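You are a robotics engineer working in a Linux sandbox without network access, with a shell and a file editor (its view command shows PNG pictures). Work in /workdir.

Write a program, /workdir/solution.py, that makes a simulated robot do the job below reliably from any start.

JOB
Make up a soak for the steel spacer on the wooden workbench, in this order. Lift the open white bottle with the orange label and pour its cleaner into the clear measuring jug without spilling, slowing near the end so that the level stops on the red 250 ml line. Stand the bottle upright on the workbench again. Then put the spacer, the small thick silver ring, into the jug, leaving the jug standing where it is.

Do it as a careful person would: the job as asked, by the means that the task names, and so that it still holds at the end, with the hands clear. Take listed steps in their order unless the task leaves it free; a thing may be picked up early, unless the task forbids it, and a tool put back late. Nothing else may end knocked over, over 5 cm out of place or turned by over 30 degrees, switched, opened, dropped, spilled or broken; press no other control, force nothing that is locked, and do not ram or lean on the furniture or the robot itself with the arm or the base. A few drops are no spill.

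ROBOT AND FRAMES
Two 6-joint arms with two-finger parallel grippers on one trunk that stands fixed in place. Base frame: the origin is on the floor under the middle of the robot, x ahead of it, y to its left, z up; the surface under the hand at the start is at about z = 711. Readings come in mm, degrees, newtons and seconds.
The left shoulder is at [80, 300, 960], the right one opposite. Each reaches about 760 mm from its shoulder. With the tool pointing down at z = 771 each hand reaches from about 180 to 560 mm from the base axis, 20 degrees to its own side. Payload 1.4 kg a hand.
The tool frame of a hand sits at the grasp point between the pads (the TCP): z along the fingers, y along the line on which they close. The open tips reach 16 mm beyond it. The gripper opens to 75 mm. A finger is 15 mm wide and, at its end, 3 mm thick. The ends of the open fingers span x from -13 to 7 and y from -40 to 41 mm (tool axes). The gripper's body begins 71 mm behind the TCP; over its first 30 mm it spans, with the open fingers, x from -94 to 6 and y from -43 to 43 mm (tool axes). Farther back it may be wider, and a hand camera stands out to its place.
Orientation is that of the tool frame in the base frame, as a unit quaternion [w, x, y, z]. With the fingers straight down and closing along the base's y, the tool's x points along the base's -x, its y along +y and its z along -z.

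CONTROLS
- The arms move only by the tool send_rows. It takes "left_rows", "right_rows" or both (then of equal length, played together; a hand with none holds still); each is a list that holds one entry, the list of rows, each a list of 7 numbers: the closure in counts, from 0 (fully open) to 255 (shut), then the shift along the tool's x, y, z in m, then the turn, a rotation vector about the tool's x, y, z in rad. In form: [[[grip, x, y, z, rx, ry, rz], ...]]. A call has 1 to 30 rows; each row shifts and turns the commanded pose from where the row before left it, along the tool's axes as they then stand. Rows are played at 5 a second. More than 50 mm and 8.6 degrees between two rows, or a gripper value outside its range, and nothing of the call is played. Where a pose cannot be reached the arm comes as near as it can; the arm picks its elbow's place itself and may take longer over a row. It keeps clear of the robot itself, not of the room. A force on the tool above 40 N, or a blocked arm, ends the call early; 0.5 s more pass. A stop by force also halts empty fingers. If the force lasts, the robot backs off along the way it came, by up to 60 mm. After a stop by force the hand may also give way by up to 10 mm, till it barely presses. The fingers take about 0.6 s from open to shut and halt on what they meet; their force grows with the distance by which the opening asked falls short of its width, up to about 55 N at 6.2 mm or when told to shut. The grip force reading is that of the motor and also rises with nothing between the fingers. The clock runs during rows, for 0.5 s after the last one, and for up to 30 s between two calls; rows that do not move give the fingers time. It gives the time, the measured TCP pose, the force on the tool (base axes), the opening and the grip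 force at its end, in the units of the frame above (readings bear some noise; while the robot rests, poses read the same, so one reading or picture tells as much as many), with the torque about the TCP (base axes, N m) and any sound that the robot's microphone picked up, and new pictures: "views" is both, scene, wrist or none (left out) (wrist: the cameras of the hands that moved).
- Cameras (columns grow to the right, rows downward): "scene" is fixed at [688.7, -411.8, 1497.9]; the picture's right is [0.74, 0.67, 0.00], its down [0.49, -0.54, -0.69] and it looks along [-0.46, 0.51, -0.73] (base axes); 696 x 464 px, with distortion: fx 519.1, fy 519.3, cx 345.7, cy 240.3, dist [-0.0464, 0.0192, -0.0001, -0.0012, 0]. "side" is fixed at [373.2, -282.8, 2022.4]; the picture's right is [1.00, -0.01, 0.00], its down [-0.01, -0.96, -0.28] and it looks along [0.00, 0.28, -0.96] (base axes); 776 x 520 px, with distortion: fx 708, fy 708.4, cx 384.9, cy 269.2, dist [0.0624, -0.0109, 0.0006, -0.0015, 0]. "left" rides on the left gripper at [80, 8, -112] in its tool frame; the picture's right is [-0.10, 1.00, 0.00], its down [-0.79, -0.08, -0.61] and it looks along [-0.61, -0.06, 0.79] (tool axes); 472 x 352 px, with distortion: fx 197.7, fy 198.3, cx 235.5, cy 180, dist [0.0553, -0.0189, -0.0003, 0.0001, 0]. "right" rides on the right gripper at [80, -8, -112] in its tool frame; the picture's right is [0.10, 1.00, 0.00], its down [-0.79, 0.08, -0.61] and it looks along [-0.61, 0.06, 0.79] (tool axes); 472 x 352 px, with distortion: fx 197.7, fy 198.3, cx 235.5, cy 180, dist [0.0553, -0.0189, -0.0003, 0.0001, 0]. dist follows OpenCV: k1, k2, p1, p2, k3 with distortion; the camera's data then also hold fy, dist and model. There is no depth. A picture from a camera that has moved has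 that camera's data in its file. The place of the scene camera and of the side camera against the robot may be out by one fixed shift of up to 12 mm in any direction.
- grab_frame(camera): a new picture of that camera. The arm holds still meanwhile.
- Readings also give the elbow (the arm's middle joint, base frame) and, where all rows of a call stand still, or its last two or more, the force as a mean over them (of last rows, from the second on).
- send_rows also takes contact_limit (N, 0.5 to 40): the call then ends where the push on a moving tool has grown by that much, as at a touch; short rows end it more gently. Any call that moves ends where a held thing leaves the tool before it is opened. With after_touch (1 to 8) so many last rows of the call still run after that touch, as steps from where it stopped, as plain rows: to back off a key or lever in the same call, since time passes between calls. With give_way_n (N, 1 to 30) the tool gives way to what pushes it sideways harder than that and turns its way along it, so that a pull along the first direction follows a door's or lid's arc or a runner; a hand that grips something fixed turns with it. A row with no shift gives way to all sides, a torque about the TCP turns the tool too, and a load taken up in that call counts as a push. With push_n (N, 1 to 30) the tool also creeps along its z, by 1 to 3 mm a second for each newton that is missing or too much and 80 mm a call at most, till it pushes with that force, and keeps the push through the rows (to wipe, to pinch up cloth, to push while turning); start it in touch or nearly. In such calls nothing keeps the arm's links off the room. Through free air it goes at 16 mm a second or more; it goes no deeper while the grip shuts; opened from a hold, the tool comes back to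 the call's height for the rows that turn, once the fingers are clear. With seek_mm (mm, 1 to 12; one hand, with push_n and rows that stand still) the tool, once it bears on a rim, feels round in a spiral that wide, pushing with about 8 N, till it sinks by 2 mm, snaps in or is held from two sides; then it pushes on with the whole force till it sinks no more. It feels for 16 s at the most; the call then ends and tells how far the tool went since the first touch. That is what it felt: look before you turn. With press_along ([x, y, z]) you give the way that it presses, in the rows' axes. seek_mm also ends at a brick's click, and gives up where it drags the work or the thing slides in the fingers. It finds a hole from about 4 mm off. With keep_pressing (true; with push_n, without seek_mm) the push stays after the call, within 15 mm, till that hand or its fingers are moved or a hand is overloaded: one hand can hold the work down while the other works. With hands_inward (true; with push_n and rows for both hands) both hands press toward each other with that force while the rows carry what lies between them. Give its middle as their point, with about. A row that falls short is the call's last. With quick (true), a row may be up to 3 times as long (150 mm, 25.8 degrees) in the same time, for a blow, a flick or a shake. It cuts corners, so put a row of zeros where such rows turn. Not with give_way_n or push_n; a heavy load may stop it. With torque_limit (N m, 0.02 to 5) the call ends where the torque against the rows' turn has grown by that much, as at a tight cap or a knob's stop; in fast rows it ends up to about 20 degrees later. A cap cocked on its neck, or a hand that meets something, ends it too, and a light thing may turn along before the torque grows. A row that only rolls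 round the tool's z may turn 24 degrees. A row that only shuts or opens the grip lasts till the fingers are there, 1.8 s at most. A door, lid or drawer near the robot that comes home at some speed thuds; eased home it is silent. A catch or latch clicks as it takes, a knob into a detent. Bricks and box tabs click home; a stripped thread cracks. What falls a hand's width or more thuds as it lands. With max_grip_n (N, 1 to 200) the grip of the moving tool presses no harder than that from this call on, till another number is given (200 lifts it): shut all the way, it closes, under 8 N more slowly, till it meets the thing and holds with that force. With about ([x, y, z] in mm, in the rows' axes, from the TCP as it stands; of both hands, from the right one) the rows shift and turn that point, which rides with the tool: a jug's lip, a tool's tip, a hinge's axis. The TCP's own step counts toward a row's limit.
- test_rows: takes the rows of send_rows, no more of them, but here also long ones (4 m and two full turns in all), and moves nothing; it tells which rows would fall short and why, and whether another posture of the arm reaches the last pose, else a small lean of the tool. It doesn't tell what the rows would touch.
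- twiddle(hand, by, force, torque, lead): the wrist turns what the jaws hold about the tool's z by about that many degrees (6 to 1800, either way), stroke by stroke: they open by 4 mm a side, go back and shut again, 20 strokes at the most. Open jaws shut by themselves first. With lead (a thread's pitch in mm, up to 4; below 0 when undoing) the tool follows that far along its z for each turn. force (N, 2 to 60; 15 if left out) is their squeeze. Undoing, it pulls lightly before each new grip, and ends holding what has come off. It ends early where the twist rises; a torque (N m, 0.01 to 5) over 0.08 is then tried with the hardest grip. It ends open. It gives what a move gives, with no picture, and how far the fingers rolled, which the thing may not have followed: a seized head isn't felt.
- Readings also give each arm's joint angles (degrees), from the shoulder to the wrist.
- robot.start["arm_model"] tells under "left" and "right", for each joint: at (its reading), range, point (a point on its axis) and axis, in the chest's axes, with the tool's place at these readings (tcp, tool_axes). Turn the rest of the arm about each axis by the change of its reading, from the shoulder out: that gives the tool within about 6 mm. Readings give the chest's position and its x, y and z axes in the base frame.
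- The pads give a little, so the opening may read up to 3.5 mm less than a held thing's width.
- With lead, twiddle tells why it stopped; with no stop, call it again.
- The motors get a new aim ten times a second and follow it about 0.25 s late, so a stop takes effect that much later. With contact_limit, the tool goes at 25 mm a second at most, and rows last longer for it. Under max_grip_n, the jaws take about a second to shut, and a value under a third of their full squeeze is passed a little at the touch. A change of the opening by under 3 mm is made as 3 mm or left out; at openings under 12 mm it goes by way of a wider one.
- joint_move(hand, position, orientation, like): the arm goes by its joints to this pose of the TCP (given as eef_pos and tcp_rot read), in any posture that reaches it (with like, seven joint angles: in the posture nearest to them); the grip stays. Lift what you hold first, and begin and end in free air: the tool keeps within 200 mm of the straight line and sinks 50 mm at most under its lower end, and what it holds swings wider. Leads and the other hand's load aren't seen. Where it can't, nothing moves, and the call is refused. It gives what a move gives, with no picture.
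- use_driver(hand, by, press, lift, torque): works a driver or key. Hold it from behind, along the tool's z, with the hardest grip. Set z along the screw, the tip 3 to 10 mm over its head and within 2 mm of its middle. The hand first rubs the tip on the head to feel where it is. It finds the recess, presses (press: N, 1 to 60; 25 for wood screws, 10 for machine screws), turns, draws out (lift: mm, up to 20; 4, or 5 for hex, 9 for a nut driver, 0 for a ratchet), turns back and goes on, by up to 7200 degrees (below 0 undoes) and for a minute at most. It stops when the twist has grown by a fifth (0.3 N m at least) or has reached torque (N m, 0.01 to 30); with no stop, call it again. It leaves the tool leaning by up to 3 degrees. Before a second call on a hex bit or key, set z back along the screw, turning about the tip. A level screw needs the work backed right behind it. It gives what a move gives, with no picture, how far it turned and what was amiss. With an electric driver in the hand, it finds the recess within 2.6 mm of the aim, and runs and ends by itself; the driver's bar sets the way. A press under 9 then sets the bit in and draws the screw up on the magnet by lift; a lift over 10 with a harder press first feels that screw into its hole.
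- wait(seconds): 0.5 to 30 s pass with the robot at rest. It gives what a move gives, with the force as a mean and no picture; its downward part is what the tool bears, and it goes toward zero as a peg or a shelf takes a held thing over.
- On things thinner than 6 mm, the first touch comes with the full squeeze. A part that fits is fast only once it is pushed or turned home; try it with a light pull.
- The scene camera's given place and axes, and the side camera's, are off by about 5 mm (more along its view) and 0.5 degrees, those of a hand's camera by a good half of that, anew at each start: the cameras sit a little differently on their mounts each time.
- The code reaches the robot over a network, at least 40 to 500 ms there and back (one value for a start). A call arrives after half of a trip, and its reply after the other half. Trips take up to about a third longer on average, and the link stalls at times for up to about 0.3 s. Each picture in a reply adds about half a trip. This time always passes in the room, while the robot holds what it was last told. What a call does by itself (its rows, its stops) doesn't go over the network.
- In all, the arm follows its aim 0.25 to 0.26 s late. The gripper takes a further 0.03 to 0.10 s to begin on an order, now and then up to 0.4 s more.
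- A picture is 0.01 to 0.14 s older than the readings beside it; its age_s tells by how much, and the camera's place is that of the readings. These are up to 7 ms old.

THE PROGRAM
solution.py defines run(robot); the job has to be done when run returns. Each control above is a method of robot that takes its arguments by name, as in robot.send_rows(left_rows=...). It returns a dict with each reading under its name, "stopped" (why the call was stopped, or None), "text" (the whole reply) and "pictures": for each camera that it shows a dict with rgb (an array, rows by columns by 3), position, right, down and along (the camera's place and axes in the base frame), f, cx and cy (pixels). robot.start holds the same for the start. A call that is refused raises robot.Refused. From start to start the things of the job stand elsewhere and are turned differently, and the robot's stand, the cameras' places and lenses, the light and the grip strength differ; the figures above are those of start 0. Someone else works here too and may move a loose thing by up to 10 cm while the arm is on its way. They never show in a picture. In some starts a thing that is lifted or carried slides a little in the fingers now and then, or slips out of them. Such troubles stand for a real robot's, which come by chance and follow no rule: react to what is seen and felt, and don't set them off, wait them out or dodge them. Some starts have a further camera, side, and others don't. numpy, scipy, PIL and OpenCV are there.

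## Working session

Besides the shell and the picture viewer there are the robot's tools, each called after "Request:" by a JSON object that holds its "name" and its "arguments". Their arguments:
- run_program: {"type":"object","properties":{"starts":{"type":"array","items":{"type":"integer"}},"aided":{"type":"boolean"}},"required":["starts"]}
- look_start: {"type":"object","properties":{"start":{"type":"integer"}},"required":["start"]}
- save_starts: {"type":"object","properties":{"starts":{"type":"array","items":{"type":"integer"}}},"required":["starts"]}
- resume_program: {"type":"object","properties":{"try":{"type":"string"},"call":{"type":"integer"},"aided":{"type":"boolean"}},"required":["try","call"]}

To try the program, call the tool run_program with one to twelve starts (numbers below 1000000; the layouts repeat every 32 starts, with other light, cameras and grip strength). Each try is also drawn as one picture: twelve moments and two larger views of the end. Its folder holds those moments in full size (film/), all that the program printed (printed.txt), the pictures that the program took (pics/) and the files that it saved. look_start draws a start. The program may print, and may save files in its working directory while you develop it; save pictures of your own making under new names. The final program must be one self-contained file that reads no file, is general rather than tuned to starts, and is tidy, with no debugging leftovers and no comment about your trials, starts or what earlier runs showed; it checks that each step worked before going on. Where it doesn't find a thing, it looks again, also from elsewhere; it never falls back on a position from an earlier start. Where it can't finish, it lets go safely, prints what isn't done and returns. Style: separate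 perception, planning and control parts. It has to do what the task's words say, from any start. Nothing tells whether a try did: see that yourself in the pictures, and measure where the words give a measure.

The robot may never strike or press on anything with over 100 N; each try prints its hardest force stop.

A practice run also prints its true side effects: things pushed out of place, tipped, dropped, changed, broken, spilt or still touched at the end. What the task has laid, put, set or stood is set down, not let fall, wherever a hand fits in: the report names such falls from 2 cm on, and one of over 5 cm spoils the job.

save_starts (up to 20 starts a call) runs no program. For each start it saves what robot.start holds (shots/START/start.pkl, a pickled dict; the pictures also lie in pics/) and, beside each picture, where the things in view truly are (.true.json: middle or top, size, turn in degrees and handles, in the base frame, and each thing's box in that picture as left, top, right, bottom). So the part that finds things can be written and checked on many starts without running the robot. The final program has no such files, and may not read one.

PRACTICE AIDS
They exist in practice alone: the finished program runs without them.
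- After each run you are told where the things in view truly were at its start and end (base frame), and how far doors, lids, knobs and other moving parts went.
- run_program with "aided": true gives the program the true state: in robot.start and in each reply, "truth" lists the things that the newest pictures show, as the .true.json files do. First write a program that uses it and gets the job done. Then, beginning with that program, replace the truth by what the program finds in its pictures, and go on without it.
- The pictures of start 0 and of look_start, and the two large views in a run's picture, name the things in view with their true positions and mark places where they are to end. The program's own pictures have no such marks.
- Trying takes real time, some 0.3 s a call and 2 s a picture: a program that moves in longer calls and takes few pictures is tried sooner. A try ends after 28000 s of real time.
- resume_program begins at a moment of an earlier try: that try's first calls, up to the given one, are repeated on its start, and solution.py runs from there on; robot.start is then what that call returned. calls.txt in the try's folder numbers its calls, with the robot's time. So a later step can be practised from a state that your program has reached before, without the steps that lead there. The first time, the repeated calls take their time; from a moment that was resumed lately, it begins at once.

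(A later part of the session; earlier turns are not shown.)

```bash
cd /workdir/dev; sed -n 1,400p src/b_see.py
```

```text
# ======================================================================================
# Perception
# ======================================================================================

BENCH = 711.0
RED, GREEN, BLUE, WARM, GREY, WHITE, ORANGE, CLEAR = range(8)


def ramp(value, low, high):
    return np.clip((value - low) / (high - low), 0, 1)


def level_off(value, half):
    value = np.maximum(value, 0)
    return value / (value + half)


def without_specks(mask):
    return cv2.morphologyEx(mask.astype(np.uint8), cv2.MORPH_OPEN, np.ones((2, 2))) > 0


def colour_step(a, b):
    step = a[..., :3] - b[..., :3]
    return np.sqrt((step * step).sum(-1)) - 0.025


def light_step(a, b):
    return (a[..., GREEN] - b[..., GREEN]) / (a[..., GREEN] + b[..., GREEN] + 0.3)


def coolness(a):
    return ramp(a[..., WARM], 0.22, 0.08)


def wetness(a):
    """The liquid is blue from above and dull brown through the jug's wall, which mirrors the wood."""
    return ramp(a[..., WARM] + 0.5 * np.minimum(a[..., RED], 0.8), 0.72, 0.55)


def woodiness(a):
    return ramp(abs(a[..., WARM] - 0.5), 0.3, 0.2) * ramp(a[..., GREEN], 0.25, 0.4)


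# Each kind of edge: its contrast from the inner and outer colour, and how well these colours suit it.
EDGE_KINDS = {
    "white": (lambda i, o: level_off(colour_step(i, o), 0.12),
              lambda i, o: np.maximum(i[..., WHITE], i[..., ORANGE] * (1 - o[..., WHITE]))),
    "label": (lambda i, o: level_off(i[..., WARM] - o[..., WARM], 0.2),
              lambda i, o: o[..., WHITE] * (0.3 + 0.7 * i[..., ORANGE])),
    "hole": (lambda i, o: level_off(light_step(o, i), 0.08), lambda i, o: o[..., WHITE] * (1 - i[..., ORANGE])),
    "grey": (lambda i, o: level_off(colour_step(i, o), 0.12), lambda i, o: i[..., GREY]),
    "face": (lambda i, o: level_off(i[..., BLUE] - o[..., BLUE], 0.12), lambda i, o: i[..., WHITE]),
    "shade": (lambda i, o: level_off(light_step(o, i), 0.08), lambda i, o: 1 - o[..., GREY]),
    "tread": (lambda i, o: level_off(o[..., WARM] - i[..., WARM], 0.1),
              lambda i, o: ramp(i[..., WARM], 0.45, 0.3) * woodiness(o)),
    "glass": (lambda i, o: level_off(o[..., WARM] - i[..., WARM], 0.04),
              lambda i, o: ramp(i[..., WARM], 0.15, 0.25) * (1 - o[..., ORANGE])),
    "dark": (lambda i, o: level_off(o[..., GREEN] - i[..., GREEN], 0.15), lambda i, o: ramp(light_step(o, i), 0.1, 0.3)),
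    "pool": (lambda i, o: level_off(o[..., RED] - i[..., RED], 0.1), lambda i, o: coolness(i) * (1 - coolness(o))),
    "wet": (lambda i, o: level_off(o[..., RED] - i[..., RED], 0.1), lambda i, o: wetness(i) * (1 - wetness(o))),
    "waterline": (lambda i, o: level_off(o[..., RED] - i[..., RED], 0.06),
                  lambda i, o: ramp(i[..., WARM], 0.0, -0.15) * coolness(o)),
}


class Picture:
    """A camera picture with its lens model and colour maps that are balanced on the bench's wood."""
    WOOD = np.array([1.0, 0.81, 0.58])

    def __init__(self, data, fixed):
        self.fixed = fixed
        u, _, vt = np.linalg.svd(np.stack([data["right"], data["down"], data["along"]], 1))
        self.pose = shift(*data["position"])
        self.pose[:3, :3] = u @ vt
        self.focal = np.array([data["f"], data.get("fy", data["f"])])
        self.centre = np.array([data["cx"], data["cy"]])
        self.distortion = np.array(data.get("dist", np.zeros(5)))
        self.rgb = np.asarray(data["rgb"])
        self.size = np.array(self.rgb.shape[1::-1])
        self.maps = self._colour_maps()

    def _colour_maps(self):
        rgb = cv2.GaussianBlur(self.rgb.astype(np.float32), (0, 0), 0.6)
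        sample = rgb[::4, ::4].reshape(-1, 3) + 1
        logs = np.log(sample)
        warm, tint = logs[:, 0] - logs[:, 2], logs[:, 0] - logs[:, 1]
        wood = sample[(warm > 0.5) & (warm < 1.25) & (tint > 0.2 * warm) & (tint < 0.55 * warm) & (sample[:, 0] > 60)]
        rgb *= self.WOOD / (np.median(wood, 0) if len(wood) > 100 else 180 * self.WOOD)
        warm = np.log((rgb[..., RED] + 0.06) / (rgb[..., BLUE] + 0.06))
        grey = ramp(abs(warm - 0.03), 0.42, 0.24)
        white = grey * ramp(rgb[..., GREEN], 0.25, 0.45)
        clear = np.pad(np.ones(np.array(warm.shape) - 4, np.float32), 2)
        return np.dstack([rgb, warm, grey, white, ramp(warm, 0.65, 0.9), clear]).astype(np.float32)

    def project(self, points):
        """Pixels of points that are given in the camera's frame."""
        depth = np.maximum(points[..., 2], 5)
        x, y = np.clip(points[..., 0] / depth, -2, 2), np.clip(points[..., 1] / depth, -2, 2)
        k1, k2, p1, p2, k3 = self.distortion
        r = np.minimum(x * x + y * y, 2.6)
        gain = 1 + r * (k1 + r * (k2 + r * k3))
        return np.stack([x * gain + 2 * p1 * x * y + p2 * (r + 2 * x * x),
                         y * gain + 2 * p2 * x * y + p1 * (r + 2 * y * y)], -1) * self.focal + self.centre

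    def nearest(self, pixels):
        column, row = np.moveaxis(np.clip(pixels + 0.5, 0, self.size - 1).astype(np.int32), -1, 0)
        return self.maps[row, column]

    def between(self, pixels):
        pixels = pixels.astype(np.float32)
        return cv2.remap(self.maps, pixels, None, cv2.INTER_LINEAR, borderMode=cv2.BORDER_REPLICATE)

    def patch(self, points, margin=0):
        """The pixels within the outline of these points (base frame)."""
        points, covered = apply(inv(self.pose), points), np.zeros(self.maps.shape[:2], np.uint8)
        if points[:, 2].min() > 20:
            corners = cv2.convexHull(self.project(points).round().astype(np.int32))
            cv2.polylines(cv2.fillConvexPoly(covered, corners, 1), [corners], True, 1, max(2 * margin, 1))
        return covered > 0

    def hide(self, points):
        """Mark a part of the robot, given by points."""
        self.maps[self.patch(points, margin=2), CLEAR] = 0

    def hidden_share(self, points, blocks):
        """The share of these points that blocks in front of them would hide."""
        covered = np.any([self.patch(block) for block in blocks], 0)
        column, row = np.clip(self.project(apply(inv(self.pose), points)), 0, self.size - 1).astype(int).T
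        return float(covered[row, column].mean())

    def news(self, earlier, points):
        """A copy that shows bare wood wherever nothing has changed since an earlier picture, except round the points."""
        change = cv2.blur(abs(self.maps - earlier.maps)[..., [GREEN, WARM]].sum(-1), (3, 3))
        kept = (cv2.dilate(change, np.ones((13, 13))) > 0.25) | self.patch(points, margin=6)
        picture = copy(self)
        picture.maps = np.where(kept[..., None], self.maps, np.r_[self.WOOD, 0.5, 0, 0, 0, 1].astype(np.float32))
        return picture

    def outline(self, edges, seen):
        """Pixels and outward normals of edges whose frame lies at `seen` in the camera's frame."""
        points = apply(seen, edges.points)
        pixels = self.project(points)
        along = unit(self.project(points + 0.2 * edges.tangents @ seen[:3, :3].T) - pixels)
        normals = along[:, ::-1] * [1, -1]
        outward = self.project(points + 0.2 * edges.outward @ seen[:3, :3].T) - pixels
        return pixels, normals * np.sign((normals * outward).sum(-1, keepdims=True))

    def find_edges(self, edges, seen, reach):
        """Search along each normal; gives the found pixels, normals, strengths and which are in view."""
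        pixels, normals = self.outline(edges, seen)
        steps = np.arange(-reach - 2.5, reach + 2.6, 0.5)
        colours = self.between(pixels[:, None] + normals[:, None] * steps[:, None])
        steps = steps[5:-5]
        contrast, suits = np.zeros((2, len(pixels), len(steps)))
        for kind, rows in edges.kinds():
            c = colours[rows]
            contrast[rows] = EDGE_KINDS[kind][0](c[:, 3:-7], c[:, 7:-3])
            suits[rows] = EDGE_KINDS[kind][1](c[:, :-10], c[:, 10:])
        clear = (colours[:, :-10, CLEAR] > 0.9) & (colours[:, 10:, CLEAR] > 0.9)
        left, middle, right = contrast[:, :-2], contrast[:, 1:-1], contrast[:, 2:]
        strength = middle * (suits * clear)[:, 1:-1] * (middle >= left) * (middle >= right)
        best = np.arange(len(pixels)), (strength * np.exp(-(steps[1:-1] / reach) ** 2)).argmax(1)
        fine = 0.25 * (left - right)[best] / np.minimum((left - 2 * middle + right)[best], -1e-6)
        found = pixels + normals * (steps[1:-1][best[1]] + np.clip(fine, -0.25, 0.25))[:, None]
        return found, normals, strength[best], clear[:, len(steps) // 2]


class Edges:
    """Points on a thing's visible edges, each with a tangent, an outward direction and a kind."""

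    def __init__(self, *parts):
        self.points, self.tangents, self.outward = (
            np.concatenate([np.broadcast_to(part[i], part[0].shape) for part in parts]).astype(float) for i in range(3))
        self.kind = np.concatenate([np.broadcast_to(part[3], len(part[0])) for part in parts])

    def moved(self, pose):
        turned = (vectors @ pose[:3, :3].T for vectors in (self.tangents, self.outward))
        return Edges((apply(pose, self.points), *turned, self.kind))

    def kinds(self):
        return [(kind, self.kind == kind) for kind in np.unique(self.kind)]


class Loft:
    """An upright body, given by the half axes a and b of its rounded sections at heights z."""
    ROUND = True

    def __init__(self, z, a, b=None, squareness=2.0):
        self.z, self.a, self.b = np.array(z, float), a, a if b is None else b
        self.squareness = np.broadcast_to(squareness, len(z))

    def variants(self):
        """The looks that the thing may have in one and the same pose."""
        return [self]

    def section(self, z):
        return [np.interp(z, self.z, values) for values in (self.a, self.b, self.squareness)]

    def surface(self, z, angle):
        z, angle = np.broadcast_arrays(z, np.radians(angle))
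        a, b, power = self.section(z)
        cos, sin = np.cos(angle), np.sin(angle)
        radius = (abs(cos) ** power + abs(sin) ** power) ** (-1 / power)
        return np.stack([a * radius * cos, b * radius * sin, z], -1)

    def hull(self, top=None):
        """Points all over the side, up to a height."""
        return self.surface(np.linspace(self.z[0], top or self.z[-1], 30)[:, None], np.arange(0, 360, 15)).reshape(-1, 3)

    def directions(self, z, angle):
        """Unit vectors round the body, up along it and out of it."""
        around = unit(self.surface(z, angle + 1) - self.surface(z, angle - 1))
        up = unit(self.surface(z + 1, angle) - self.surface(z - 1, angle))
        return around, up, unit(np.cross(around, up))

    def covers(self, points, eye):
        """Whether the line of sight through each point passes through the body."""
        span = max(self.z[-1], 2 * max(self.a))
        line = points[:, None] + unit(points - eye)[:, None] * (span * np.linspace(-1, 1, 41) ** 3)[:, None]
        a, b, power = self.section(line[..., 2])
        inside = abs(line[..., 0] / a) ** power + abs(line[..., 1] / b) ** power < 1
        return (inside & (line[..., 2] > self.z[0]) & (line[..., 2] < self.z[-1])).any(1)

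    def flanks(self, eye, kind, step):
        """Where the side turns away from the eye."""
        z, angle = np.meshgrid(np.arange(self.z[0] + step / 2, self.z[-1], step), np.linspace(0, 360, 49), indexing="ij")
        facing = ((self.surface(z, angle) - eye) * self.directions(z, angle)[2]).sum(-1)
        grid, crossings = np.stack([z, angle], -1), []
        for a, b in ((np.s_[:, :-1], np.s_[:, 1:]), (np.s_[:-1], np.s_[1:])):
            change = facing[a] * facing[b] < 0
            share = facing[a][change] / (facing[a] - facing[b])[change]
            crossings.append(grid[a][change] + share[:, None] * (grid[b] - grid[a])[change])
        z, angle = np.concatenate(crossings).T
        points, out = self.surface(z, angle), self.directions(z, angle)[2]
        free = ~self.covers(points + 1.5 * out, eye)
        return points[free], unit(np.cross(out, points - eye))[free], out[free], kind

    def ring(self, eye, z, kind, count, inner_kind=None):
        """A section's edge: of `kind` where it is the outline, else of `inner_kind` or left out."""
        angle = np.arange(count) * 360 / count
        points, around = self.surface(z, angle), self.directions(z, angle)[0]
        out = unit(np.cross(around, points - eye))
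        middle = [0, 0, self.z.mean() if inner_kind is None else z]
        out *= np.sign((out * (points - middle)).sum(-1, keepdims=True))
        kinds = np.where(self.covers(points + 1.5 * out, eye), inner_kind or "", kind)
        keep = kinds != ""
        return points[keep], around[keep], out[keep], kinds[keep]


class Bottle(Loft):
    """The bottle: x is its long axis, and its front label faces either way along y."""
    NAME, TOP, ROUND = "bottle", 233.5, False
    least_match = 0.2

    def __init__(self, front=-90):
        self.labels = ((front, 58.4, 22.5, 145), (-front, 51.6, 24, 127))
        super().__init__([0, 3, 8, 20, 154, 164, 174, 184, 194, 204, 214, 222, 228, self.TOP],
                         [46.5, 48.5, 50, 50, 50, 48.3, 43.6, 37.6, 31.6, 25.4, 19.3, 16.8, 16.5, 16.5],
                         [27.5, 29.8, 31, 31, 31, 30.2, 27.5, 24, 22.9, 22.3, 19, 16.9, 16.5, 16.5],
                         [2.55] * 6 + [2.5, 2.42, 2.32, 2.23, 2.13, 2.06, 2, 2])

    def variants(self):
        return [Bottle(-90), Bottle(90)]

    def edges(self, eye, detail=1.0):
        parts = [self.flanks(eye, "white", 4 / detail), self.ring(eye, 0, "white", int(36 * detail))]
        if eye[2] > self.TOP + 10:
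            parts.append(self.ring(eye, self.TOP, "grey", int(36 * detail), "hole"))
        else:
            parts.append(self.ring(eye, self.TOP, "white", int(36 * detail)))
        across, upward = np.linspace(-0.9, 0.9, int(12 * detail)), np.linspace(0.03, 0.97, int(20 * detail))
        for middle, half, low, high in self.labels:
            for sign in (-1, 1):
                for z, angle, level in ((high if sign > 0 else low, middle + half * across, True),
                                        (low + (high - low) * upward, middle + half * sign, False)):
                    points = self.surface(z, angle)
                    around, up, out = self.directions(z, angle)
                    shown = (out * unit(eye - points)).sum(-1) > 0.35
                    tangent, outward = (around, up) if level else (up, around)
                    parts.append((points[shown], tangent[shown], sign * outward[shown], "label"))
        return Edges(*parts)

    def label_match(self, picture, pose):
        """How clearly orange gives way to white just where the labels' tops should be."""
        seen, steps, in_view = inv(picture.pose) @ pose, 0.8, 4.0
        for middle, half, _, high in self.labels:
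            angle = middle + half * np.linspace(-0.97, 0.97, 30)
            sight = unit(inv(seen)[:3, 3] - self.surface(high, angle))
            angle = angle[(self.directions(high, angle)[2] * sight).sum(-1) > 0.15]
            under, over = (picture.nearest(picture.project(apply(seen, self.surface(high + np.c_[rises], angle))))
                           for rises in ([-2, -4, -6], [4, 6, 8]))
            clear = under[..., CLEAR] * over[..., CLEAR]
            steps += (clear * over[..., WHITE] * level_off(under[..., WARM] - over[..., WARM], 0.2)).sum()
            in_view += clear.sum()
        return steps / in_view

    def patches(self, eye):
        near = heading(eye) + np.array([-45, 0, 45])
        core = Loft([0, 160, 205], [28, 28, 21])
        return [(core.surface(np.arange(40, 190, 20.0)[:, None], near).reshape(-1, 3),
                 lambda c: ramp(np.maximum(c[..., WHITE], c[..., ORANGE]).mean(1), 0.3, 0.8)),
                (core.surface(0, np.arange(0, 360, 30)) * 2.5, lambda c: ramp(woodiness(c).mean(1), 0.1, 0.35))]


class Pool(Loft):
    """The liquid in the jug, up to a level above the bench."""
    FLOOR, RADIUS, FLARE = 4.0, 48.0, 0.078

    def __init__(self, level):
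        self.level = level
        super().__init__([self.FLOOR, level], [self.RADIUS, self.RADIUS + self.FLARE * (level - self.FLOOR)])

    def outline(self, eye, detail, kind="pool"):
        return [self.flanks(eye, kind, min(2.0 / detail, (self.level - self.FLOOR) / 2)),
                self.ring(eye, self.FLOOR, kind, int(120 * detail)), self.ring(eye, self.level, kind, int(80 * detail))]

    def waterline(self, eye, detail):
        near = heading(eye) + np.linspace(-65, 65, int(50 * detail))
        return self.surface(self.level, near), self.directions(self.level, near)[0], [0, 0, 1], "waterline"

    def edges(self, eye, detail=1.0):
        return Edges(*self.outline(eye, detail), self.waterline(eye, detail))

    @property
    def volume(self):
        low, high = self.a
        return np.pi * (self.level - self.FLOOR) * (low * low + low * high + high * high) / 3000


class Surface(Pool):
    """The top of a pool alone."""

    def outline(self, eye, detail, kind="pool"):
        return [self.ring(eye, self.level, kind, int(80 * detail))]


class Jug(Loft):
    """The jug without its handle: empty, with a puddle of so many ml or with a pool in it."""
    NAME, TOP, HANDLE_REACH = "jug", 145.0, 101.0

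    def __init__(self, pool=None, puddle=0.0):
        self.pool, self.puddle, self.least_match = pool, puddle, 0.15 if pool else 0.08
        super().__init__([0, self.TOP], [47.5, 59.5])

    def edges(self, eye, detail=1.0):
        count = int(60 * detail)
        foot = self.pool.outline(eye, detail / 2, "wet") if self.pool else [self.ring(eye, 1, "glass", count, "glass")]
        return Edges(self.flanks(eye, "glass", 5 / detail), self.ring(eye, self.TOP, "glass", count), *foot)

    def patches(self, eye):
        def bare_floor(c):
            return np.max([ramp(abs(c[..., WARM] - 0.33), 0.2, 0.1) * ramp(c[..., GREEN], 0.3, 0.45),
                           0.7 * ramp(c[..., BLUE], 0.85, 1.0), ramp(c[..., WARM], 0.3, 0.2) * (self.puddle > 2)], 0)

        angle = np.arange(0, 360, 30)
        middle = self.surface(self.pool.level / 2 if self.pool else 3, angle) * [0.6, 0.6, 1]
        return [(middle, lambda c: (wetness(c) if self.pool else bare_floor(c)).mean(1)),
                (self.surface(0, angle) * 1.3, lambda c: ramp(c[..., WARM], 0.15, 0.3).mean(1))]


class Spacer(Loft):
    NAME, TOP = "spacer", 18.0
    BORE = Loft([0, TOP], [6.5, 6.5])
    least_match = 0.25

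    def __init__(self):
        super().__init__([0, self.TOP], [17, 17])

    def edges(self, eye, detail=1.0):
        parts = [self.ring(eye, self.TOP, "face", int(40 * detail), "face"),
                 self.BORE.ring(eye, self.TOP, "hole", int(20 * detail), "hole")]
        if norm(eye[:2]) > 0.35 * eye[2]:
            parts += [self.flanks(eye, "shade", 5 / detail), self.ring(eye, 0, "shade", int(24 * detail))]
        return Edges(*parts)

    def patches(self, eye):
        angle = np.arange(0, 360, 30)
        return [(self.surface(0, angle) * 1.9, lambda c: ramp(woodiness(c).mean(1), 0.1, 0.8)),
                (self.surface(self.TOP, angle) * [0.7, 0.7, 1], lambda c: c[..., WHITE].mean(1))]


class RolledSpacer(Spacer):
    """The spacer on its rim, with its bore along x. Its faces then mirror the wood: the tread and the bore show."""
    ROUND = False
    ROLLED = shift(z=17) @ turn(y=90) @ shift(z=-Spacer.TOP / 2)
    least_match = 0.15

    def edges(self, eye, detail=1.0):
        eye = apply(inv(self.ROLLED), eye)
        angle = heading(eye) + np.arange(-80, 81, 8 / detail)
        rims = [(self.surface(z, angle), self.directions(z, angle)[0], [0, 0, out], "tread")
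                for z, out in ((0, -1), (self.TOP, 1))]
        bore = self.BORE.ring(eye, self.TOP * (eye[2] > 0), "tread", int(16 * detail), "tread")
        return Edges(*rims, bore, self.flanks(eye, "tread", 4 / detail)).moved(self.ROLLED)

    def patches(self, eye):
        core = Loft([11, 30], [7, 7]).surface(np.array([[17], [24], [30]]), np.arange(0, 360, 45)).reshape(-1, 3)
        return [(self.surface(0, np.arange(0, 360, 30)) * 2.5, lambda c: ramp(woodiness(c).mean(1), 0.3, 0.9)),
                (core, lambda c: ramp(ramp(c[..., WARM], 0.4, 0.25).mean(1), 0.1, 0.45))]
```

```bash
cd /workdir/dev; sed -n 400,760p src/b_see.py
```

```text
                (core, lambda c: ramp(ramp(c[..., WARM], 0.4, 0.25).mean(1), 0.1, 0.45))]


class Fingers:
    """The fingers' outline as their own camera sees it, in the plane x = 3 of the tool frame."""
    Z = [19.0, 12, 5, -5, -10, -20, -30, -45, -65]
    OUTER = [3.8, 5.6, 6.8, 8.9, 10.5, 14.5, 18.9, 25.3, 29]
    INNER = [1.5, -0.7, -2.7, -4.8, -5.6, -7.2, -8.8, -11.1, -15]

    def __init__(self, opening):
        self.half = opening / 2

    def side(self, widths, z, sign):
        return np.stack([3 + 0 * z, sign * (self.half + np.interp(-z, -np.array(self.Z), widths)), z], -1)

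    def edges(self, eye, detail=1.0):
        parts = []
        for sign in (-1, 1):
            for widths, z, out in ((self.OUTER, np.arange(14, -42, -2.0), 1), (self.INNER, np.arange(14, 3, -2.0), -1)):
                tangents = self.side(widths, z + 1, sign) - self.side(widths, z - 1, sign)
                parts.append((self.side(widths, z, sign), tangents, [0, out * sign, 0], "dark"))
            parts.append((np.tile([3, sign * (self.half + 2.6), 19.5], (4, 1)), [0, 1, 0], [0, 0, 1], "dark"))
        return Edges(*parts)

    def blocks(self):
        z = np.array(self.Z)
        fingers = [np.r_[self.side(self.OUTER, z, sign), self.side(self.INNER, z, sign) - [0, 2 * sign, 0]]
                   for sign in (-1, 1)]
        return fingers + [np.array([[3, y, z] for y in (-70, 70) for z in (-58, -110)])]


BOTTLE, JUG, SPACER, ROLLED_SPACER = Bottle(), Jug(), Spacer(), RolledSpacer()


def best_of(results):
    """The best of pairs of a result and its quality."""
    return max(results, key=lambda result: result[1])


def peaks(places, scores, count, apart):
    """The best places that lie apart from each other."""
    found = []
    for _ in range(count):
        found.append(places[scores.argmax()])
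        scores = scores * (norm(places - found[-1], axis=1) >= apart)
    return found


def fit(pictures, shape, seen_at, sigma, reaches, start=None):
    """Fit the parameters of seen_at(x, picture), the shape's pose in each camera's frame, to the pictures.

    sigma is each parameter's prior spread about zero. Gives the parameters and the share of the edges found.
    """
    sigma = np.array(sigma, float)
    x = np.zeros(len(sigma)) if start is None else np.array(start, float)
    for reach in reaches:
        edges = [shape.edges(inv(seen_at(x, p))[:3, 3]) for p in pictures]
        hits = [p.find_edges(e, seen_at(x, p), reach) for p, e in zip(pictures, edges)]
        found, normals, strength, in_view = (np.concatenate(part) for part in zip(*hits))

        def misses(x):
            pixels = np.concatenate([p.project(apply(seen_at(x, p), e.points)) for p, e in zip(pictures, edges)])
            return ((pixels - found) * normals).sum(-1)

        spread = max(0.3 * reach, 0.7)
        miss = misses(x)
        slopes = np.stack([(misses(x + 0.01 * step) - miss) / 0.01 for step in np.eye(len(x))], 1)
        change = np.zeros(len(x))
        for _ in range(5):
            weights = strength / (1 + ((miss + slopes @ change) / spread) ** 2) ** 2 / spread ** 2
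            change = -np.linalg.solve(slopes.T @ (slopes * weights[:, None]) + np.diag(sigma ** -2),
                                      slopes.T @ (weights * miss) + x / sigma ** 2)
        x = x + change
    return x, float((strength * (abs(misses(x)) < 1.2)).sum() / max(in_view.sum(), 0.5 * len(in_view), 1))


def match_patches(picture, shape, seen, moves):
    """How well the colours in and round the shape suit it, after each move (camera's frame) from `seen`."""
    score = np.ones(len(moves))
    for points, test in shape.patches(inv(seen)[:3, 3]):
        colours = picture.nearest(picture.project(apply_each(moves @ seen, points)))
        score *= test(colours) * ramp(colours[..., CLEAR].mean(1), 0.1, 0.5)
    return score


def match_edges(picture, shape, seen, moves):
    """How well the picture shows the shape's edges, after each move (camera's frame) from `seen`."""
    edges = shape.edges(inv(seen)[:3, 3], 0.45)
    gap = max(1.8, 3 * picture.focal[0] / seen[2, 3]) * picture.outline(edges, seen)[1]
    pixels = picture.project(apply_each(moves @ seen, edges.points))
    inner, outer = picture.nearest(pixels - gap), picture.nearest(pixels + gap)
    clear = inner[..., CLEAR] * outer[..., CLEAR]
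    logs, weights = [], []
    for kind, rows in edges.kinds():
        contrast, suits = EDGE_KINDS[kind]
        i, o = inner[:, rows], outer[:, rows]
        logs.append(np.log(0.03 + np.where(clear[:, rows], contrast(i, o) * suits(i, o), 0.1).mean(1)))
        weights.append(np.sqrt(rows.sum()))
    return np.exp(np.average(logs, 0, weights))


class BenchSearch:
    """Scores a shape at every place of the bench that the arms can reach."""
    CORNER, STEP, CELL, CELLS = np.array([250.0, -480.0]), 5.0, 16, (5, 12)
    SURE, LIKELY = 1.7, 1.35

    @classmethod
    def scores(cls, picture, shape):
        """The best score at each place, and the yaw that gives it."""
        yaws = np.arange(0, 1 if shape.ROUND else 360, 30)
        score, yaw_at = np.zeros((2, *cls.CELLS, cls.CELL ** 2))
        moves = np.tile(np.eye(4), (cls.CELL ** 2, 1, 1))
        moves[:, :3, 3] = cls.STEP * (np.indices((cls.CELL,) * 2).reshape(2, -1).T - cls.CELL // 2) @ picture.pose[:2, :3]
        for cell in np.ndindex(cls.CELLS):
            seen = inv(picture.pose) @ shift(*cls.CORNER + cls.STEP * cls.CELL * (np.array(cell) + 0.5), BENCH)
            colours = match_patches(picture, shape, seen, moves) * (seen[2, 3] > 100)
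            likely = colours > 0.25
            if likely.any():
                edges = np.array([match_edges(picture, shape, seen @ turn(z=yaw), moves[likely]) for yaw in yaws])
                score[cell][likely] = colours[likely] * edges.max(0)
                yaw_at[cell][likely] = yaws[edges.argmax(0)]
        return [a.reshape(*cls.CELLS, cls.CELL, cls.CELL).swapaxes(1, 2).reshape(cls.CELLS[0] * cls.CELL, -1)
                for a in (score, yaw_at)]

    @classmethod
    def best(cls, pictures, shape, maps):
        """The pose that the pictures and their score maps agree on, its score and how many times it outdoes the next."""
        slack = [5 if picture.fixed else 19 for picture in pictures]
        spread = [cv2.dilate(score, np.ones((size, size))) * (1 if picture.fixed else 0.6)
                  for picture, size, (score, _) in zip(pictures, slack, maps)]
        total = sum(a ** 2 for a in spread)
        places = cls.CORNER + cls.STEP * np.moveaxis(np.indices(total.shape), 0, -1)
        peak = np.unravel_index(cv2.blur(total, (3, 3)).argmax(), total.shape)
        away = norm(places - places[peak], axis=-1)
        finds = []
        for picture, size, (score, yaw_at) in zip(pictures, slack, maps):
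            index = np.unravel_index((score * (away < 4 * size + 5)).argmax(), score.shape)
            if score[index] > 0.2 and away[index] < 4 * size + 5:
                pose, quality = refine_on_bench(picture, shape, shift(*places[index], BENCH) @ turn(z=yaw_at[index]))
                finds.append((quality ** 2 * (1 if picture.fixed else 0.1), pose))
        if not finds:
            return None, 0.0, 0.0
        weights = np.array([weight for weight, _ in finds]) + 1e-6
        pose = finds[weights.argmax()][1].copy()
        pose[:2, 3] = np.average([found[:2, 3] for _, found in finds], 0, weights)
        noise = 0.04 * sum(picture.fixed for picture in pictures)
        return pose, total[peak], total[peak] / max(noise, total[away > 90].max())


def refine_on_bench(picture, shape, guess):
    """The place and yaw of a thing that stands on the bench near the guess."""
    def stands_at(x):
        return shift(x[0], x[1]) @ guess @ turn(z=x[2])

    def seen_at(x, picture):
        return inv(picture.pose @ twist(np.r_[0, 0, x[3], x[4:7]])) @ stands_at(x)

    sigma = [15, 15, 0.01 if shape.ROUND else 20, 6] + ([0.01, 0.01, 0.5] if picture.fixed else [1, 1, 2])
    x, quality = best_of(fit([picture], variant, seen_at, sigma, (4, 3, 2, 2), [0, 0, angle, 0, 0, 0, 0])
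                         for variant in shape.variants() for angle in ((0,) if shape.ROUND else (-15, 15)))
    return stands_at(x), quality


def locate(picture, shape, guess, mm, degrees):
    """A thing's pose as a hand camera sees it, which may be off the guess by about so many mm and degrees.

    The pose holds in the frame of that arm's readings, so their errors drop out when the hand is sent there.
    """
    seen = inv(picture.pose) @ guess
    tall = shape.TOP > 50
    sweep = 2.5 * degrees + np.degrees(2 * mm / norm(seen[:3, 3] + seen[:3, 2] * shape.TOP / 2))
    angles = np.linspace(-sweep, sweep, 2 * int(sweep / 0.9) + 1)
    rolls = (-1.2 * degrees, 0, 1.2 * degrees) if tall and degrees > 2 else (0,)
    turns = np.stack(np.meshgrid(angles, angles, rolls), -1).reshape(-1, 3)
    scores = np.max([match_edges(picture, variant, seen, turn_each(turns)) for variant in shape.variants()], 0)
    starts = peaks(turns, scores * np.exp(-0.3 * (turns ** 2).sum(1) / sweep ** 2), 3, 2)

    def seen_at(x, picture):
        return turn(*x[:3]) @ seen @ shift(*x[3:6]) @ turn(z=x[6])

    sigma = [degrees] * 3 + [mm, mm, min(mm, 6), 0.01 if shape.ROUND else 2 * degrees]
    reaches = (6, 5, 4, 3, 2, 2) if tall else (4, 3, 3, 2)
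    x, quality = best_of(fit([picture], variant, seen_at, sigma, reaches, np.r_[start, 0, 0, 0, 0])
                         for start in starts for variant in shape.variants())
    return picture.pose @ seen_at(x, picture), quality


def locate_bottle(picture, shape, guess, mm, degrees):
    """As locate; but upright flanks leave the height in doubt, so several are tried and the labels help to choose."""
    def value(found):
        pose, quality = found
        labels = max(variant.label_match(picture, pose) for variant in shape.variants())
        return quality + 0.4 * labels - 0.05 * ((pose[2, 3] - BENCH) / 25) ** 2

    return max((locate(picture, shape, shift(z=up) @ guess, mm, degrees) for up in (0, -12, 12, -26, 26)), key=value)


def bared(before, after, points):
    """The share of a thing, given by points, that has given way to bare wood between two pictures of a camera at rest."""
    then, now = (abs(cv2.blur(p.maps[..., WARM], (3, 3)) - 0.5) for p in (before, after))
    patch, clear = before.patch(points), cv2.erode(before.maps[..., CLEAR] * after.maps[..., CLEAR], np.ones((7, 7))) > 0
    covered = patch & clear & (then > 0.1)
    wood = (then - now > 0.08) & (now < 0.12) & (after.maps[..., GREEN] > 0.3)
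    return float(without_specks(wood & covered).sum() / max(covered.sum(), 0.4 * patch.sum(), 150))


def drift(before, after, points, reach=14):
    """By how many pixels the patch round these points has shifted between two pictures, and how alike it is there."""
    rows, columns = np.nonzero(before.patch(points, margin=5))
    then, now = (cv2.blur(np.clip(p.maps[..., WARM], -0.1, 0.9), (3, 3)) for p in (before, after))
    steps = np.indices((reach + 1,) * 2).reshape(2, -1).T * 2 - reach
    then, now = then[rows, columns], np.pad(now, reach, "edge")[rows + reach + steps[:, :1], columns + reach + steps[:, 1:]]
    likeness = unit(now - now.mean(1, keepdims=True)) @ unit(then - then.mean())
    return float(norm(steps[likeness.argmax()])), float(likeness.max())


def sunk_ring(picture, jug):
    """How clearly a ring of the spacer's size shines through the liquid in the jug."""
    offsets = 2.0 * (np.indices((41, 41)).reshape(2, -1).T - 20)
    centres = np.pad(offsets[norm(offsets, axis=1) < 41], ((0, 0), (0, 1)))[:, None] + [0, 0, Pool.FLOOR + Spacer.TOP]
    circle = Loft([0, 1], [1, 1]).surface(0, np.arange(0, 360, 20))
    colours = [picture.between(picture.project(apply(inv(picture.pose) @ jug, centres + radius * circle)))
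               for radius in (2, 12, 23)]
    bore, ring, around = (c[..., BLUE] - c[..., RED] for c in colours)
    return float(np.minimum(np.percentile(ring - around, 25, axis=1), 2 * (ring - bore).mean(1)).max())


class SpacerTrail:
    """Follows the spacer by what has changed since the fixed cameras' pictures in which it was found."""

    def __init__(self, pictures, jug, spacer):
        self.first, self.points = pictures, apply(spacer, SPACER.hull())
        self.rings = [sunk_ring(picture, jug) for picture in pictures]

    def news(self, pictures):
        return [picture.news(first, self.points) for picture, first in zip(pictures, self.first)]

    def in_jug(self, pictures, jug):
        note("ring", *[sunk_ring(picture, jug) for picture in pictures])
        return any(sunk_ring(picture, jug) > max(ring + 0.05, 0.1) for picture, ring in zip(pictures, self.rings))

    def on_bench(self, pictures, jug):
        """The shape in which it shows on the bench, if it does."""
        news = self.news(pictures)
        finds = {shape: BenchSearch.best(news, shape, [BenchSearch.scores(picture, shape) for picture in news])
                 for shape in (SPACER, ROLLED_SPACER)}
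        shape = max(finds, key=lambda shape: finds[shape][1])
        pose, _, lead = finds[shape]
        return shape if lead > BenchSearch.SURE and norm((pose - jug)[:2, 3]) > 68 else None


def calibrate_mount(pictures, tools, opening):
    """How a hand camera truly sits on its mount, from the fingers that it sees."""
    mounts = {picture: inv(picture.pose) @ tool for picture, tool in zip(pictures, tools)}
    x, quality = best_of(fit(pictures, Fingers(opening), lambda x, p: inv(twist(x)) @ mounts[p], [3, 3, 3, 0.3, 0.3, 0.3],
                             (7, 5, 3, 2, 2), [side, 0, 0, 0, 0, 0]) for side in (-3, 0, 3))
    return twist(x if quality > 0.25 else np.zeros(6))


def locate_held(pictures, guess):
    """The carried bottle's pose as the fixed cameras see it."""
    shifts = 4.0 * (np.indices((15, 15, 11)).reshape(3, -1).T - [7, 7, 5])
    scores = np.zeros(len(shifts))
    for picture in pictures:
        moves = np.tile(np.eye(4), (len(shifts), 1, 1))
        moves[:, :3, 3] = shifts @ picture.pose[:3, :3]
        scores += np.max([match_edges(picture, variant, inv(picture.pose) @ guess, moves) for variant in BOTTLE.variants()], 0)
    starts = peaks(shifts, scores * np.exp(-0.5 * ((shifts / [40, 40, 25]) ** 2).sum(1)), 4, 10)
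    middle = apply(guess, np.array([0, 0, BOTTLE.TOP / 2]))

    def lies_at(x):
        return shift(*middle) @ twist(x) @ shift(*-middle) @ guess

    x, quality = best_of(fit(pictures, variant, lambda x, p: inv(p.pose) @ lies_at(x), [12, 12, 4, 3, 3, 3],
                             (6, 4, 3, 2, 2), np.r_[start, 0, 0, 0]) for start in starts for variant in BOTTLE.variants())
    return lies_at(x), quality


class Gauge:
    """Reads how much the jug holds, from a hand camera that rests beside it.

    A puddle is told by its spread. A pool is fitted whole, which also gives the jug's exact place. Near the line
    only its surface counts, with the jug where the running pool had it: the floor's edge is vague in a calm pool.
    """
    LEAST_MATCH, FULL_PUDDLE, PLACED_BY = 0.33, 32.0, 195.0

    def __init__(self, picture, jug, shape):
        self.first, self.jug, self.pool, self.first_puddle = picture, jug, shape.pool, shape.puddle
        self.places = []

    def _disc(self, radius):
        return apply(self.jug, Loft([0, 10], [radius, radius]).surface(Pool.FLOOR, np.arange(0, 360, 10)))

    def _seen(self, picture, place):
        return turn(*place[:3]) @ inv(picture.pose) @ self.jug @ shift(*place[3:6])

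    def wet_share(self, picture):
        """How much of the jug's floor has been wetted since the first picture."""
        now, first = picture.maps, self.first.maps
        darker_or_blue = (now[..., RED] < 0.85 * first[..., RED]) | (now[..., WARM] < -0.05)
        wet = (now[..., WARM] < np.minimum(first[..., WARM] - 0.12, 0.06)) & darker_or_blue
        return without_specks(wet)[self.first.patch(self._disc(75))].sum() / self.first.patch(self._disc(Pool.RADIUS)).sum()

    def jug_moved(self, picture):
        if self.pool or self.wet_share(picture) > 0.02:
            return bared(self.first, picture, self._disc(35)) > 0.25
        pixels, likeness = drift(self.first, picture, apply(self.jug, JUG.hull(10)))
        note("drift", pixels, likeness)
        return pixels > 9 or likeness < 0.6

    def _fit_pool(self, picture, place, level):
        for reaches in ((5, 3), (2, 2)):
            def seen_at(x, picture):
                stretch = np.diag([1, 1, 1 + x[6] / (level - Pool.FLOOR), 1])
                return self._seen(picture, x) @ shift(z=Pool.FLOOR) @ stretch @ shift(z=-Pool.FLOOR)

            x, quality = fit([picture], Pool(level), seen_at, [3, 3, 3, 15, 15, 8, 5], reaches, np.r_[place, 0])
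            place, level = x[:6], max(level + x[6], Pool.FLOOR + 2)
        return (place, level), quality

    def _fit_surface(self, picture, level):
        seen = self._seen(picture, np.mean(self.places, 0))
        return level + fit([picture], Surface(level), lambda x, _: seen @ shift(z=x[0]), [5], (3, 2, 2))[0][0]

    def _guesses(self, picture):
        """Rough places and levels that may suit the pool."""
        angles = np.linspace(-7, 7, 19)
        turns = np.stack(np.meshgrid(angles, angles, [0]), -1).reshape(-1, 3)
        seen, guesses = inv(picture.pose) @ self.jug, []
        for away in (-20, 0, 20):
            offset = away * unit(seen[:3, 3]) @ seen[:3, :3]
            for level in range(8, 50 if self.pool else 24, 4):
                scores = match_edges(picture, Pool(level), seen @ shift(*offset), turn_each(turns))
                guesses.append((scores.max(), np.r_[turns[scores.argmax()], offset], level))
        return [guess[1:] for guess in sorted(guesses, key=lambda guess: -guess[0])[:3]]

    def _find_pool(self, picture):
        quality = 0.0
        if self.places:
            found, quality = best_of(self._fit_pool(picture, self.places[-1], self.pool.level + rise) for rise in (0, 5, 12))
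        if quality < self.LEAST_MATCH:
            found, quality = best_of(self._fit_pool(picture, *guess) for guess in self._guesses(picture))
        place, level = found
        note("gauge", inv(picture.pose) @ self.jug, place, level, quality)
        if quality < self.LEAST_MATCH or level < Pool.FLOOR + 4:
            return False
        if Pool(level).volume < self.PLACED_BY or not self.places:
            self.places = self.places[-2:] + [place]
        else:
            level = self._fit_surface(picture, level)
        self.pool = Pool(level)
        return True

    def read(self, picture):
        """The volume in ml, or None where it cannot be told."""
        wet = self.wet_share(picture) + self.first_puddle / self.FULL_PUDDLE
        if (self.pool or wet > 0.5) and self._find_pool(picture):
            return self.pool.volume
        return None if self.pool or wet > 1.2 else self.FULL_PUDDLE * wet
```

```bash
cd /workdir/dev; cat t54.py; cat ../runs/024_start105/printed.txt | head -40; OMP_NUM_THREADS=1 python t54.py ../runs/024_start105 55 85 2>&1 | cut -c1-260
```

```text
from data import *;G=mod('a_geo','b_see','c_plan');globals().update(G)
d,log,notes=runlog(sys.argv[1]);ch=Chain(sys.argv[4] if len(sys.argv)>4 else 'right');side=sys.argv[4] if len(sys.argv)>4 else 'right'
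for i in range(int(sys.argv[2]),int(sys.argv[3])):
    n,kw,r=log[i]
    if n=='send_rows' and side+'_rows' in kw:
        rows=np.array(kw[side+'_rows'][0]);T=tcp(r,side)
        print(i,len(rows),'max %.0f mm %.1f°'%(1000*norm(rows[:,1:4],axis=1).max(),np.degrees(norm(rows[:,4:],axis=1).max())),T[:3,3],ch.joints(T),np.array(r[side+'_joint angles']),np.array(r[side+'_contact_force']),r[side+'_grip_width'],r['stopped'] and r['text'][:330])
inject swing 22
Starting the step again: a move ended early (stopped in row 1 (right hand): the arm was blocked; the commanded pose is now the measured one).
Starting the step again: a move was refused (row 1 steps farther than a row can; nothing moved).
Starting the step again: a move ended early (stopped in row 6 (right hand): the force on the tool passed its limit at 40 N (the readings are from after the stop); the commanded pose is now the measured one).
Starting the step again: a move was refused (row 1 steps farther than a row can; nothing moved).
Starting the step again: the bottle is not seen where it was.
Starting the step again: the bottle is not seen where it was.
Starting the step again: the bottle is nowhere to be seen.
Starting the step again: the bottle is nowhere to be seen.
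Starting the step again: the bottle is nowhere to be seen.
Starting the step again: the bottle is nowhere to be seen.
Starting the step again: the bottle is nowhere to be seen.
Starting the step again: the bottle is nowhere to be seen.
Starting the step again: the bottle is nowhere to be seen.
Starting the step again: the bottle is nowhere to be seen.
Starting the step again: the bottle is nowhere to be seen.
Not done: pour the cleaner up to the 250 ml line; stand the bottle on the bench; put the spacer into the jug.
67 8 max 5 mm 0.9° [ 333.2 -289.4  853.5] [-21.   -7.  156.5  -0.2  52.5 -62.4] [-21.2  -6.9   0.  156.5  -0.2  37.3 -62.5] [  2.3  -0.1 -11.1] 59.4 None
68 6 max 11 mm 0.1° [ 326.7 -280.7  917.4] [-19.5 -21.9 149.5  19.8  52.1 -60.2] [-19.7 -21.8   0.  149.5  20.   37.7 -60.4] [ 1.1 -0.1 -9. ] 59.4 None
69 1 max 2 mm 0.4° [ 326.7 -281.4  917.3] [-19.8 -21.8 149.4  20.   52.3 -60.5] [-19.9 -21.8   0.  149.5  20.   37.7 -60.6] [ 1.5 -1.1 -7.4] 59.4 None
70 30 max 15 mm 2.3° [469.6 -63.1 917. ] [ 30.7  12.6 125.7 -14.7  10.1 -51.8] [ 30.6  12.6   0.  125.7 -14.6  79.9 -51.8] [-3.2 -2.4 -7.6] 59.4 None
71 1 max 3 mm 0.5° [469.3 -62.9 916.8] [ 30.7  12.6 125.6 -14.5  10.1 -51.9] [ 30.7  12.6   0.  125.7 -14.6  79.9 -52. ] [ 0.4 -1.  -5.6] 59.4 None
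74 1 max 8 mm 0.9° [471.  -61.1 920. ] [ 31.   12.7 124.6 -13.4   9.6 -52.5] [ 31.   12.6   0.  124.7 -13.4  80.4 -52.5] [-3.6 -3.5 -8. ] 59.4 None
75 1 max 4 mm 0.8° [446.3 -74.1 881.9] [ 30.9  14.  125.8  -7.   10.3 -51. ] [ 30.9  13.9   0.  125.9  -7.1  79.8 -51. ] [ 0.1  0.3 -3.8] 59.4 clock: 102.3
left_eef_pos: [408.1, 171.6, 816.7]
left_tcp_rot: [0.429, 0.531, 0.666, -0.301]
left_contact_force: [0.1, 0.2, 0.6]
left_torque: [-0.01, -0.03, 0.02]
left_grip_width: 74.9
left_grasp_force: 0.0
left_joint angles: [1.0, 24.0, 0.0, 134.8, -9.3, 31.5, -58.8]
left_elbow: [187.0, 298.0, 1200.9]
right_eef_pos: [446.3, -74
76 9 max 32 mm 4.8° [527.6  13.1 840.4] [ 38.6  41.   96.   -3.2  -2.8 -60.8] [ 38.6  40.9   0.   96.1  -3.2  92.9 -60.9] [ 4.2  2.4 -1.3] 59.1 clock: 104.5
left_eef_pos: [409.9, 175.8, 814.8]
left_tcp_rot: [0.427, 0.529, 0.672, -0.293]
left_contact_force: [-0.2, 0.8, -0.5]
left_torque: [0.03, 0.01, -0.01]
left_grip_width: 74.9
left_grasp_force: 0.1
left_joint angles: [0.7, 24.0, 0.0, 134.8, -9.3, 32.5, -58.8]
left_elbow: [187.0, 298.0, 1200.9]
right_eef_pos: [527.6, 13
77 4 max 8 mm 4.8° [526.1  12.7 839.7] [ 38.7  40.9  96.2  -2.9  -3.  -61.1] [ 38.7  40.9   0.   96.2  -2.8  93.  -61.2] [ 0.5 -1.1 -0.5] 59.1 None
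78 25 max 15 mm 2.7° [ 362.  -201.3  909. ] [  3.  -13.5 147.1   3.3  40.5 -47.5] [  2.9 -13.5   0.  147.1   3.4  49.5 -47.6] [ 5.7  1.7 -6.4] 59.1 None
79 7 max 13 mm 0.1° [ 363.  -239.   848.3] [ -8.1   0.5 154.9 -14.2  50.  -57.2] [ -8.2   0.4   0.  155.  -14.3  39.9 -57.2] [-2.   1.7  2.1] 59.1 None
80 9 max 3 mm 0.9° [ 362.9 -234.1  852.2] [ -8.    0.5 153.9 -11.5  52.4 -62.5] [ -8.2   0.6   0.  153.7 -11.2  37.4 -62.7] [ 1.6  1.5 -9.5] 59.1 None
83 4 max 10 mm 1.4° [ 363.9 -234.5  844.9] [-11.7   7.1 155.1 -19.5  61.  -64.1] [-11.8   7.1   0.  155.1 -19.5  29.  -64.1] [-1.6  0.3  5.8] 59.1 None
84 1 max 7 mm 3.7° [ 362.1 -231.7  845. ] [-11.4   7.1 155.1 -18.5  61.7 -66.7] [-11.5   7.1   0.  155.1 -18.4  28.3 -66.9] [-3.   1.1  2.5] 59.1 None
```

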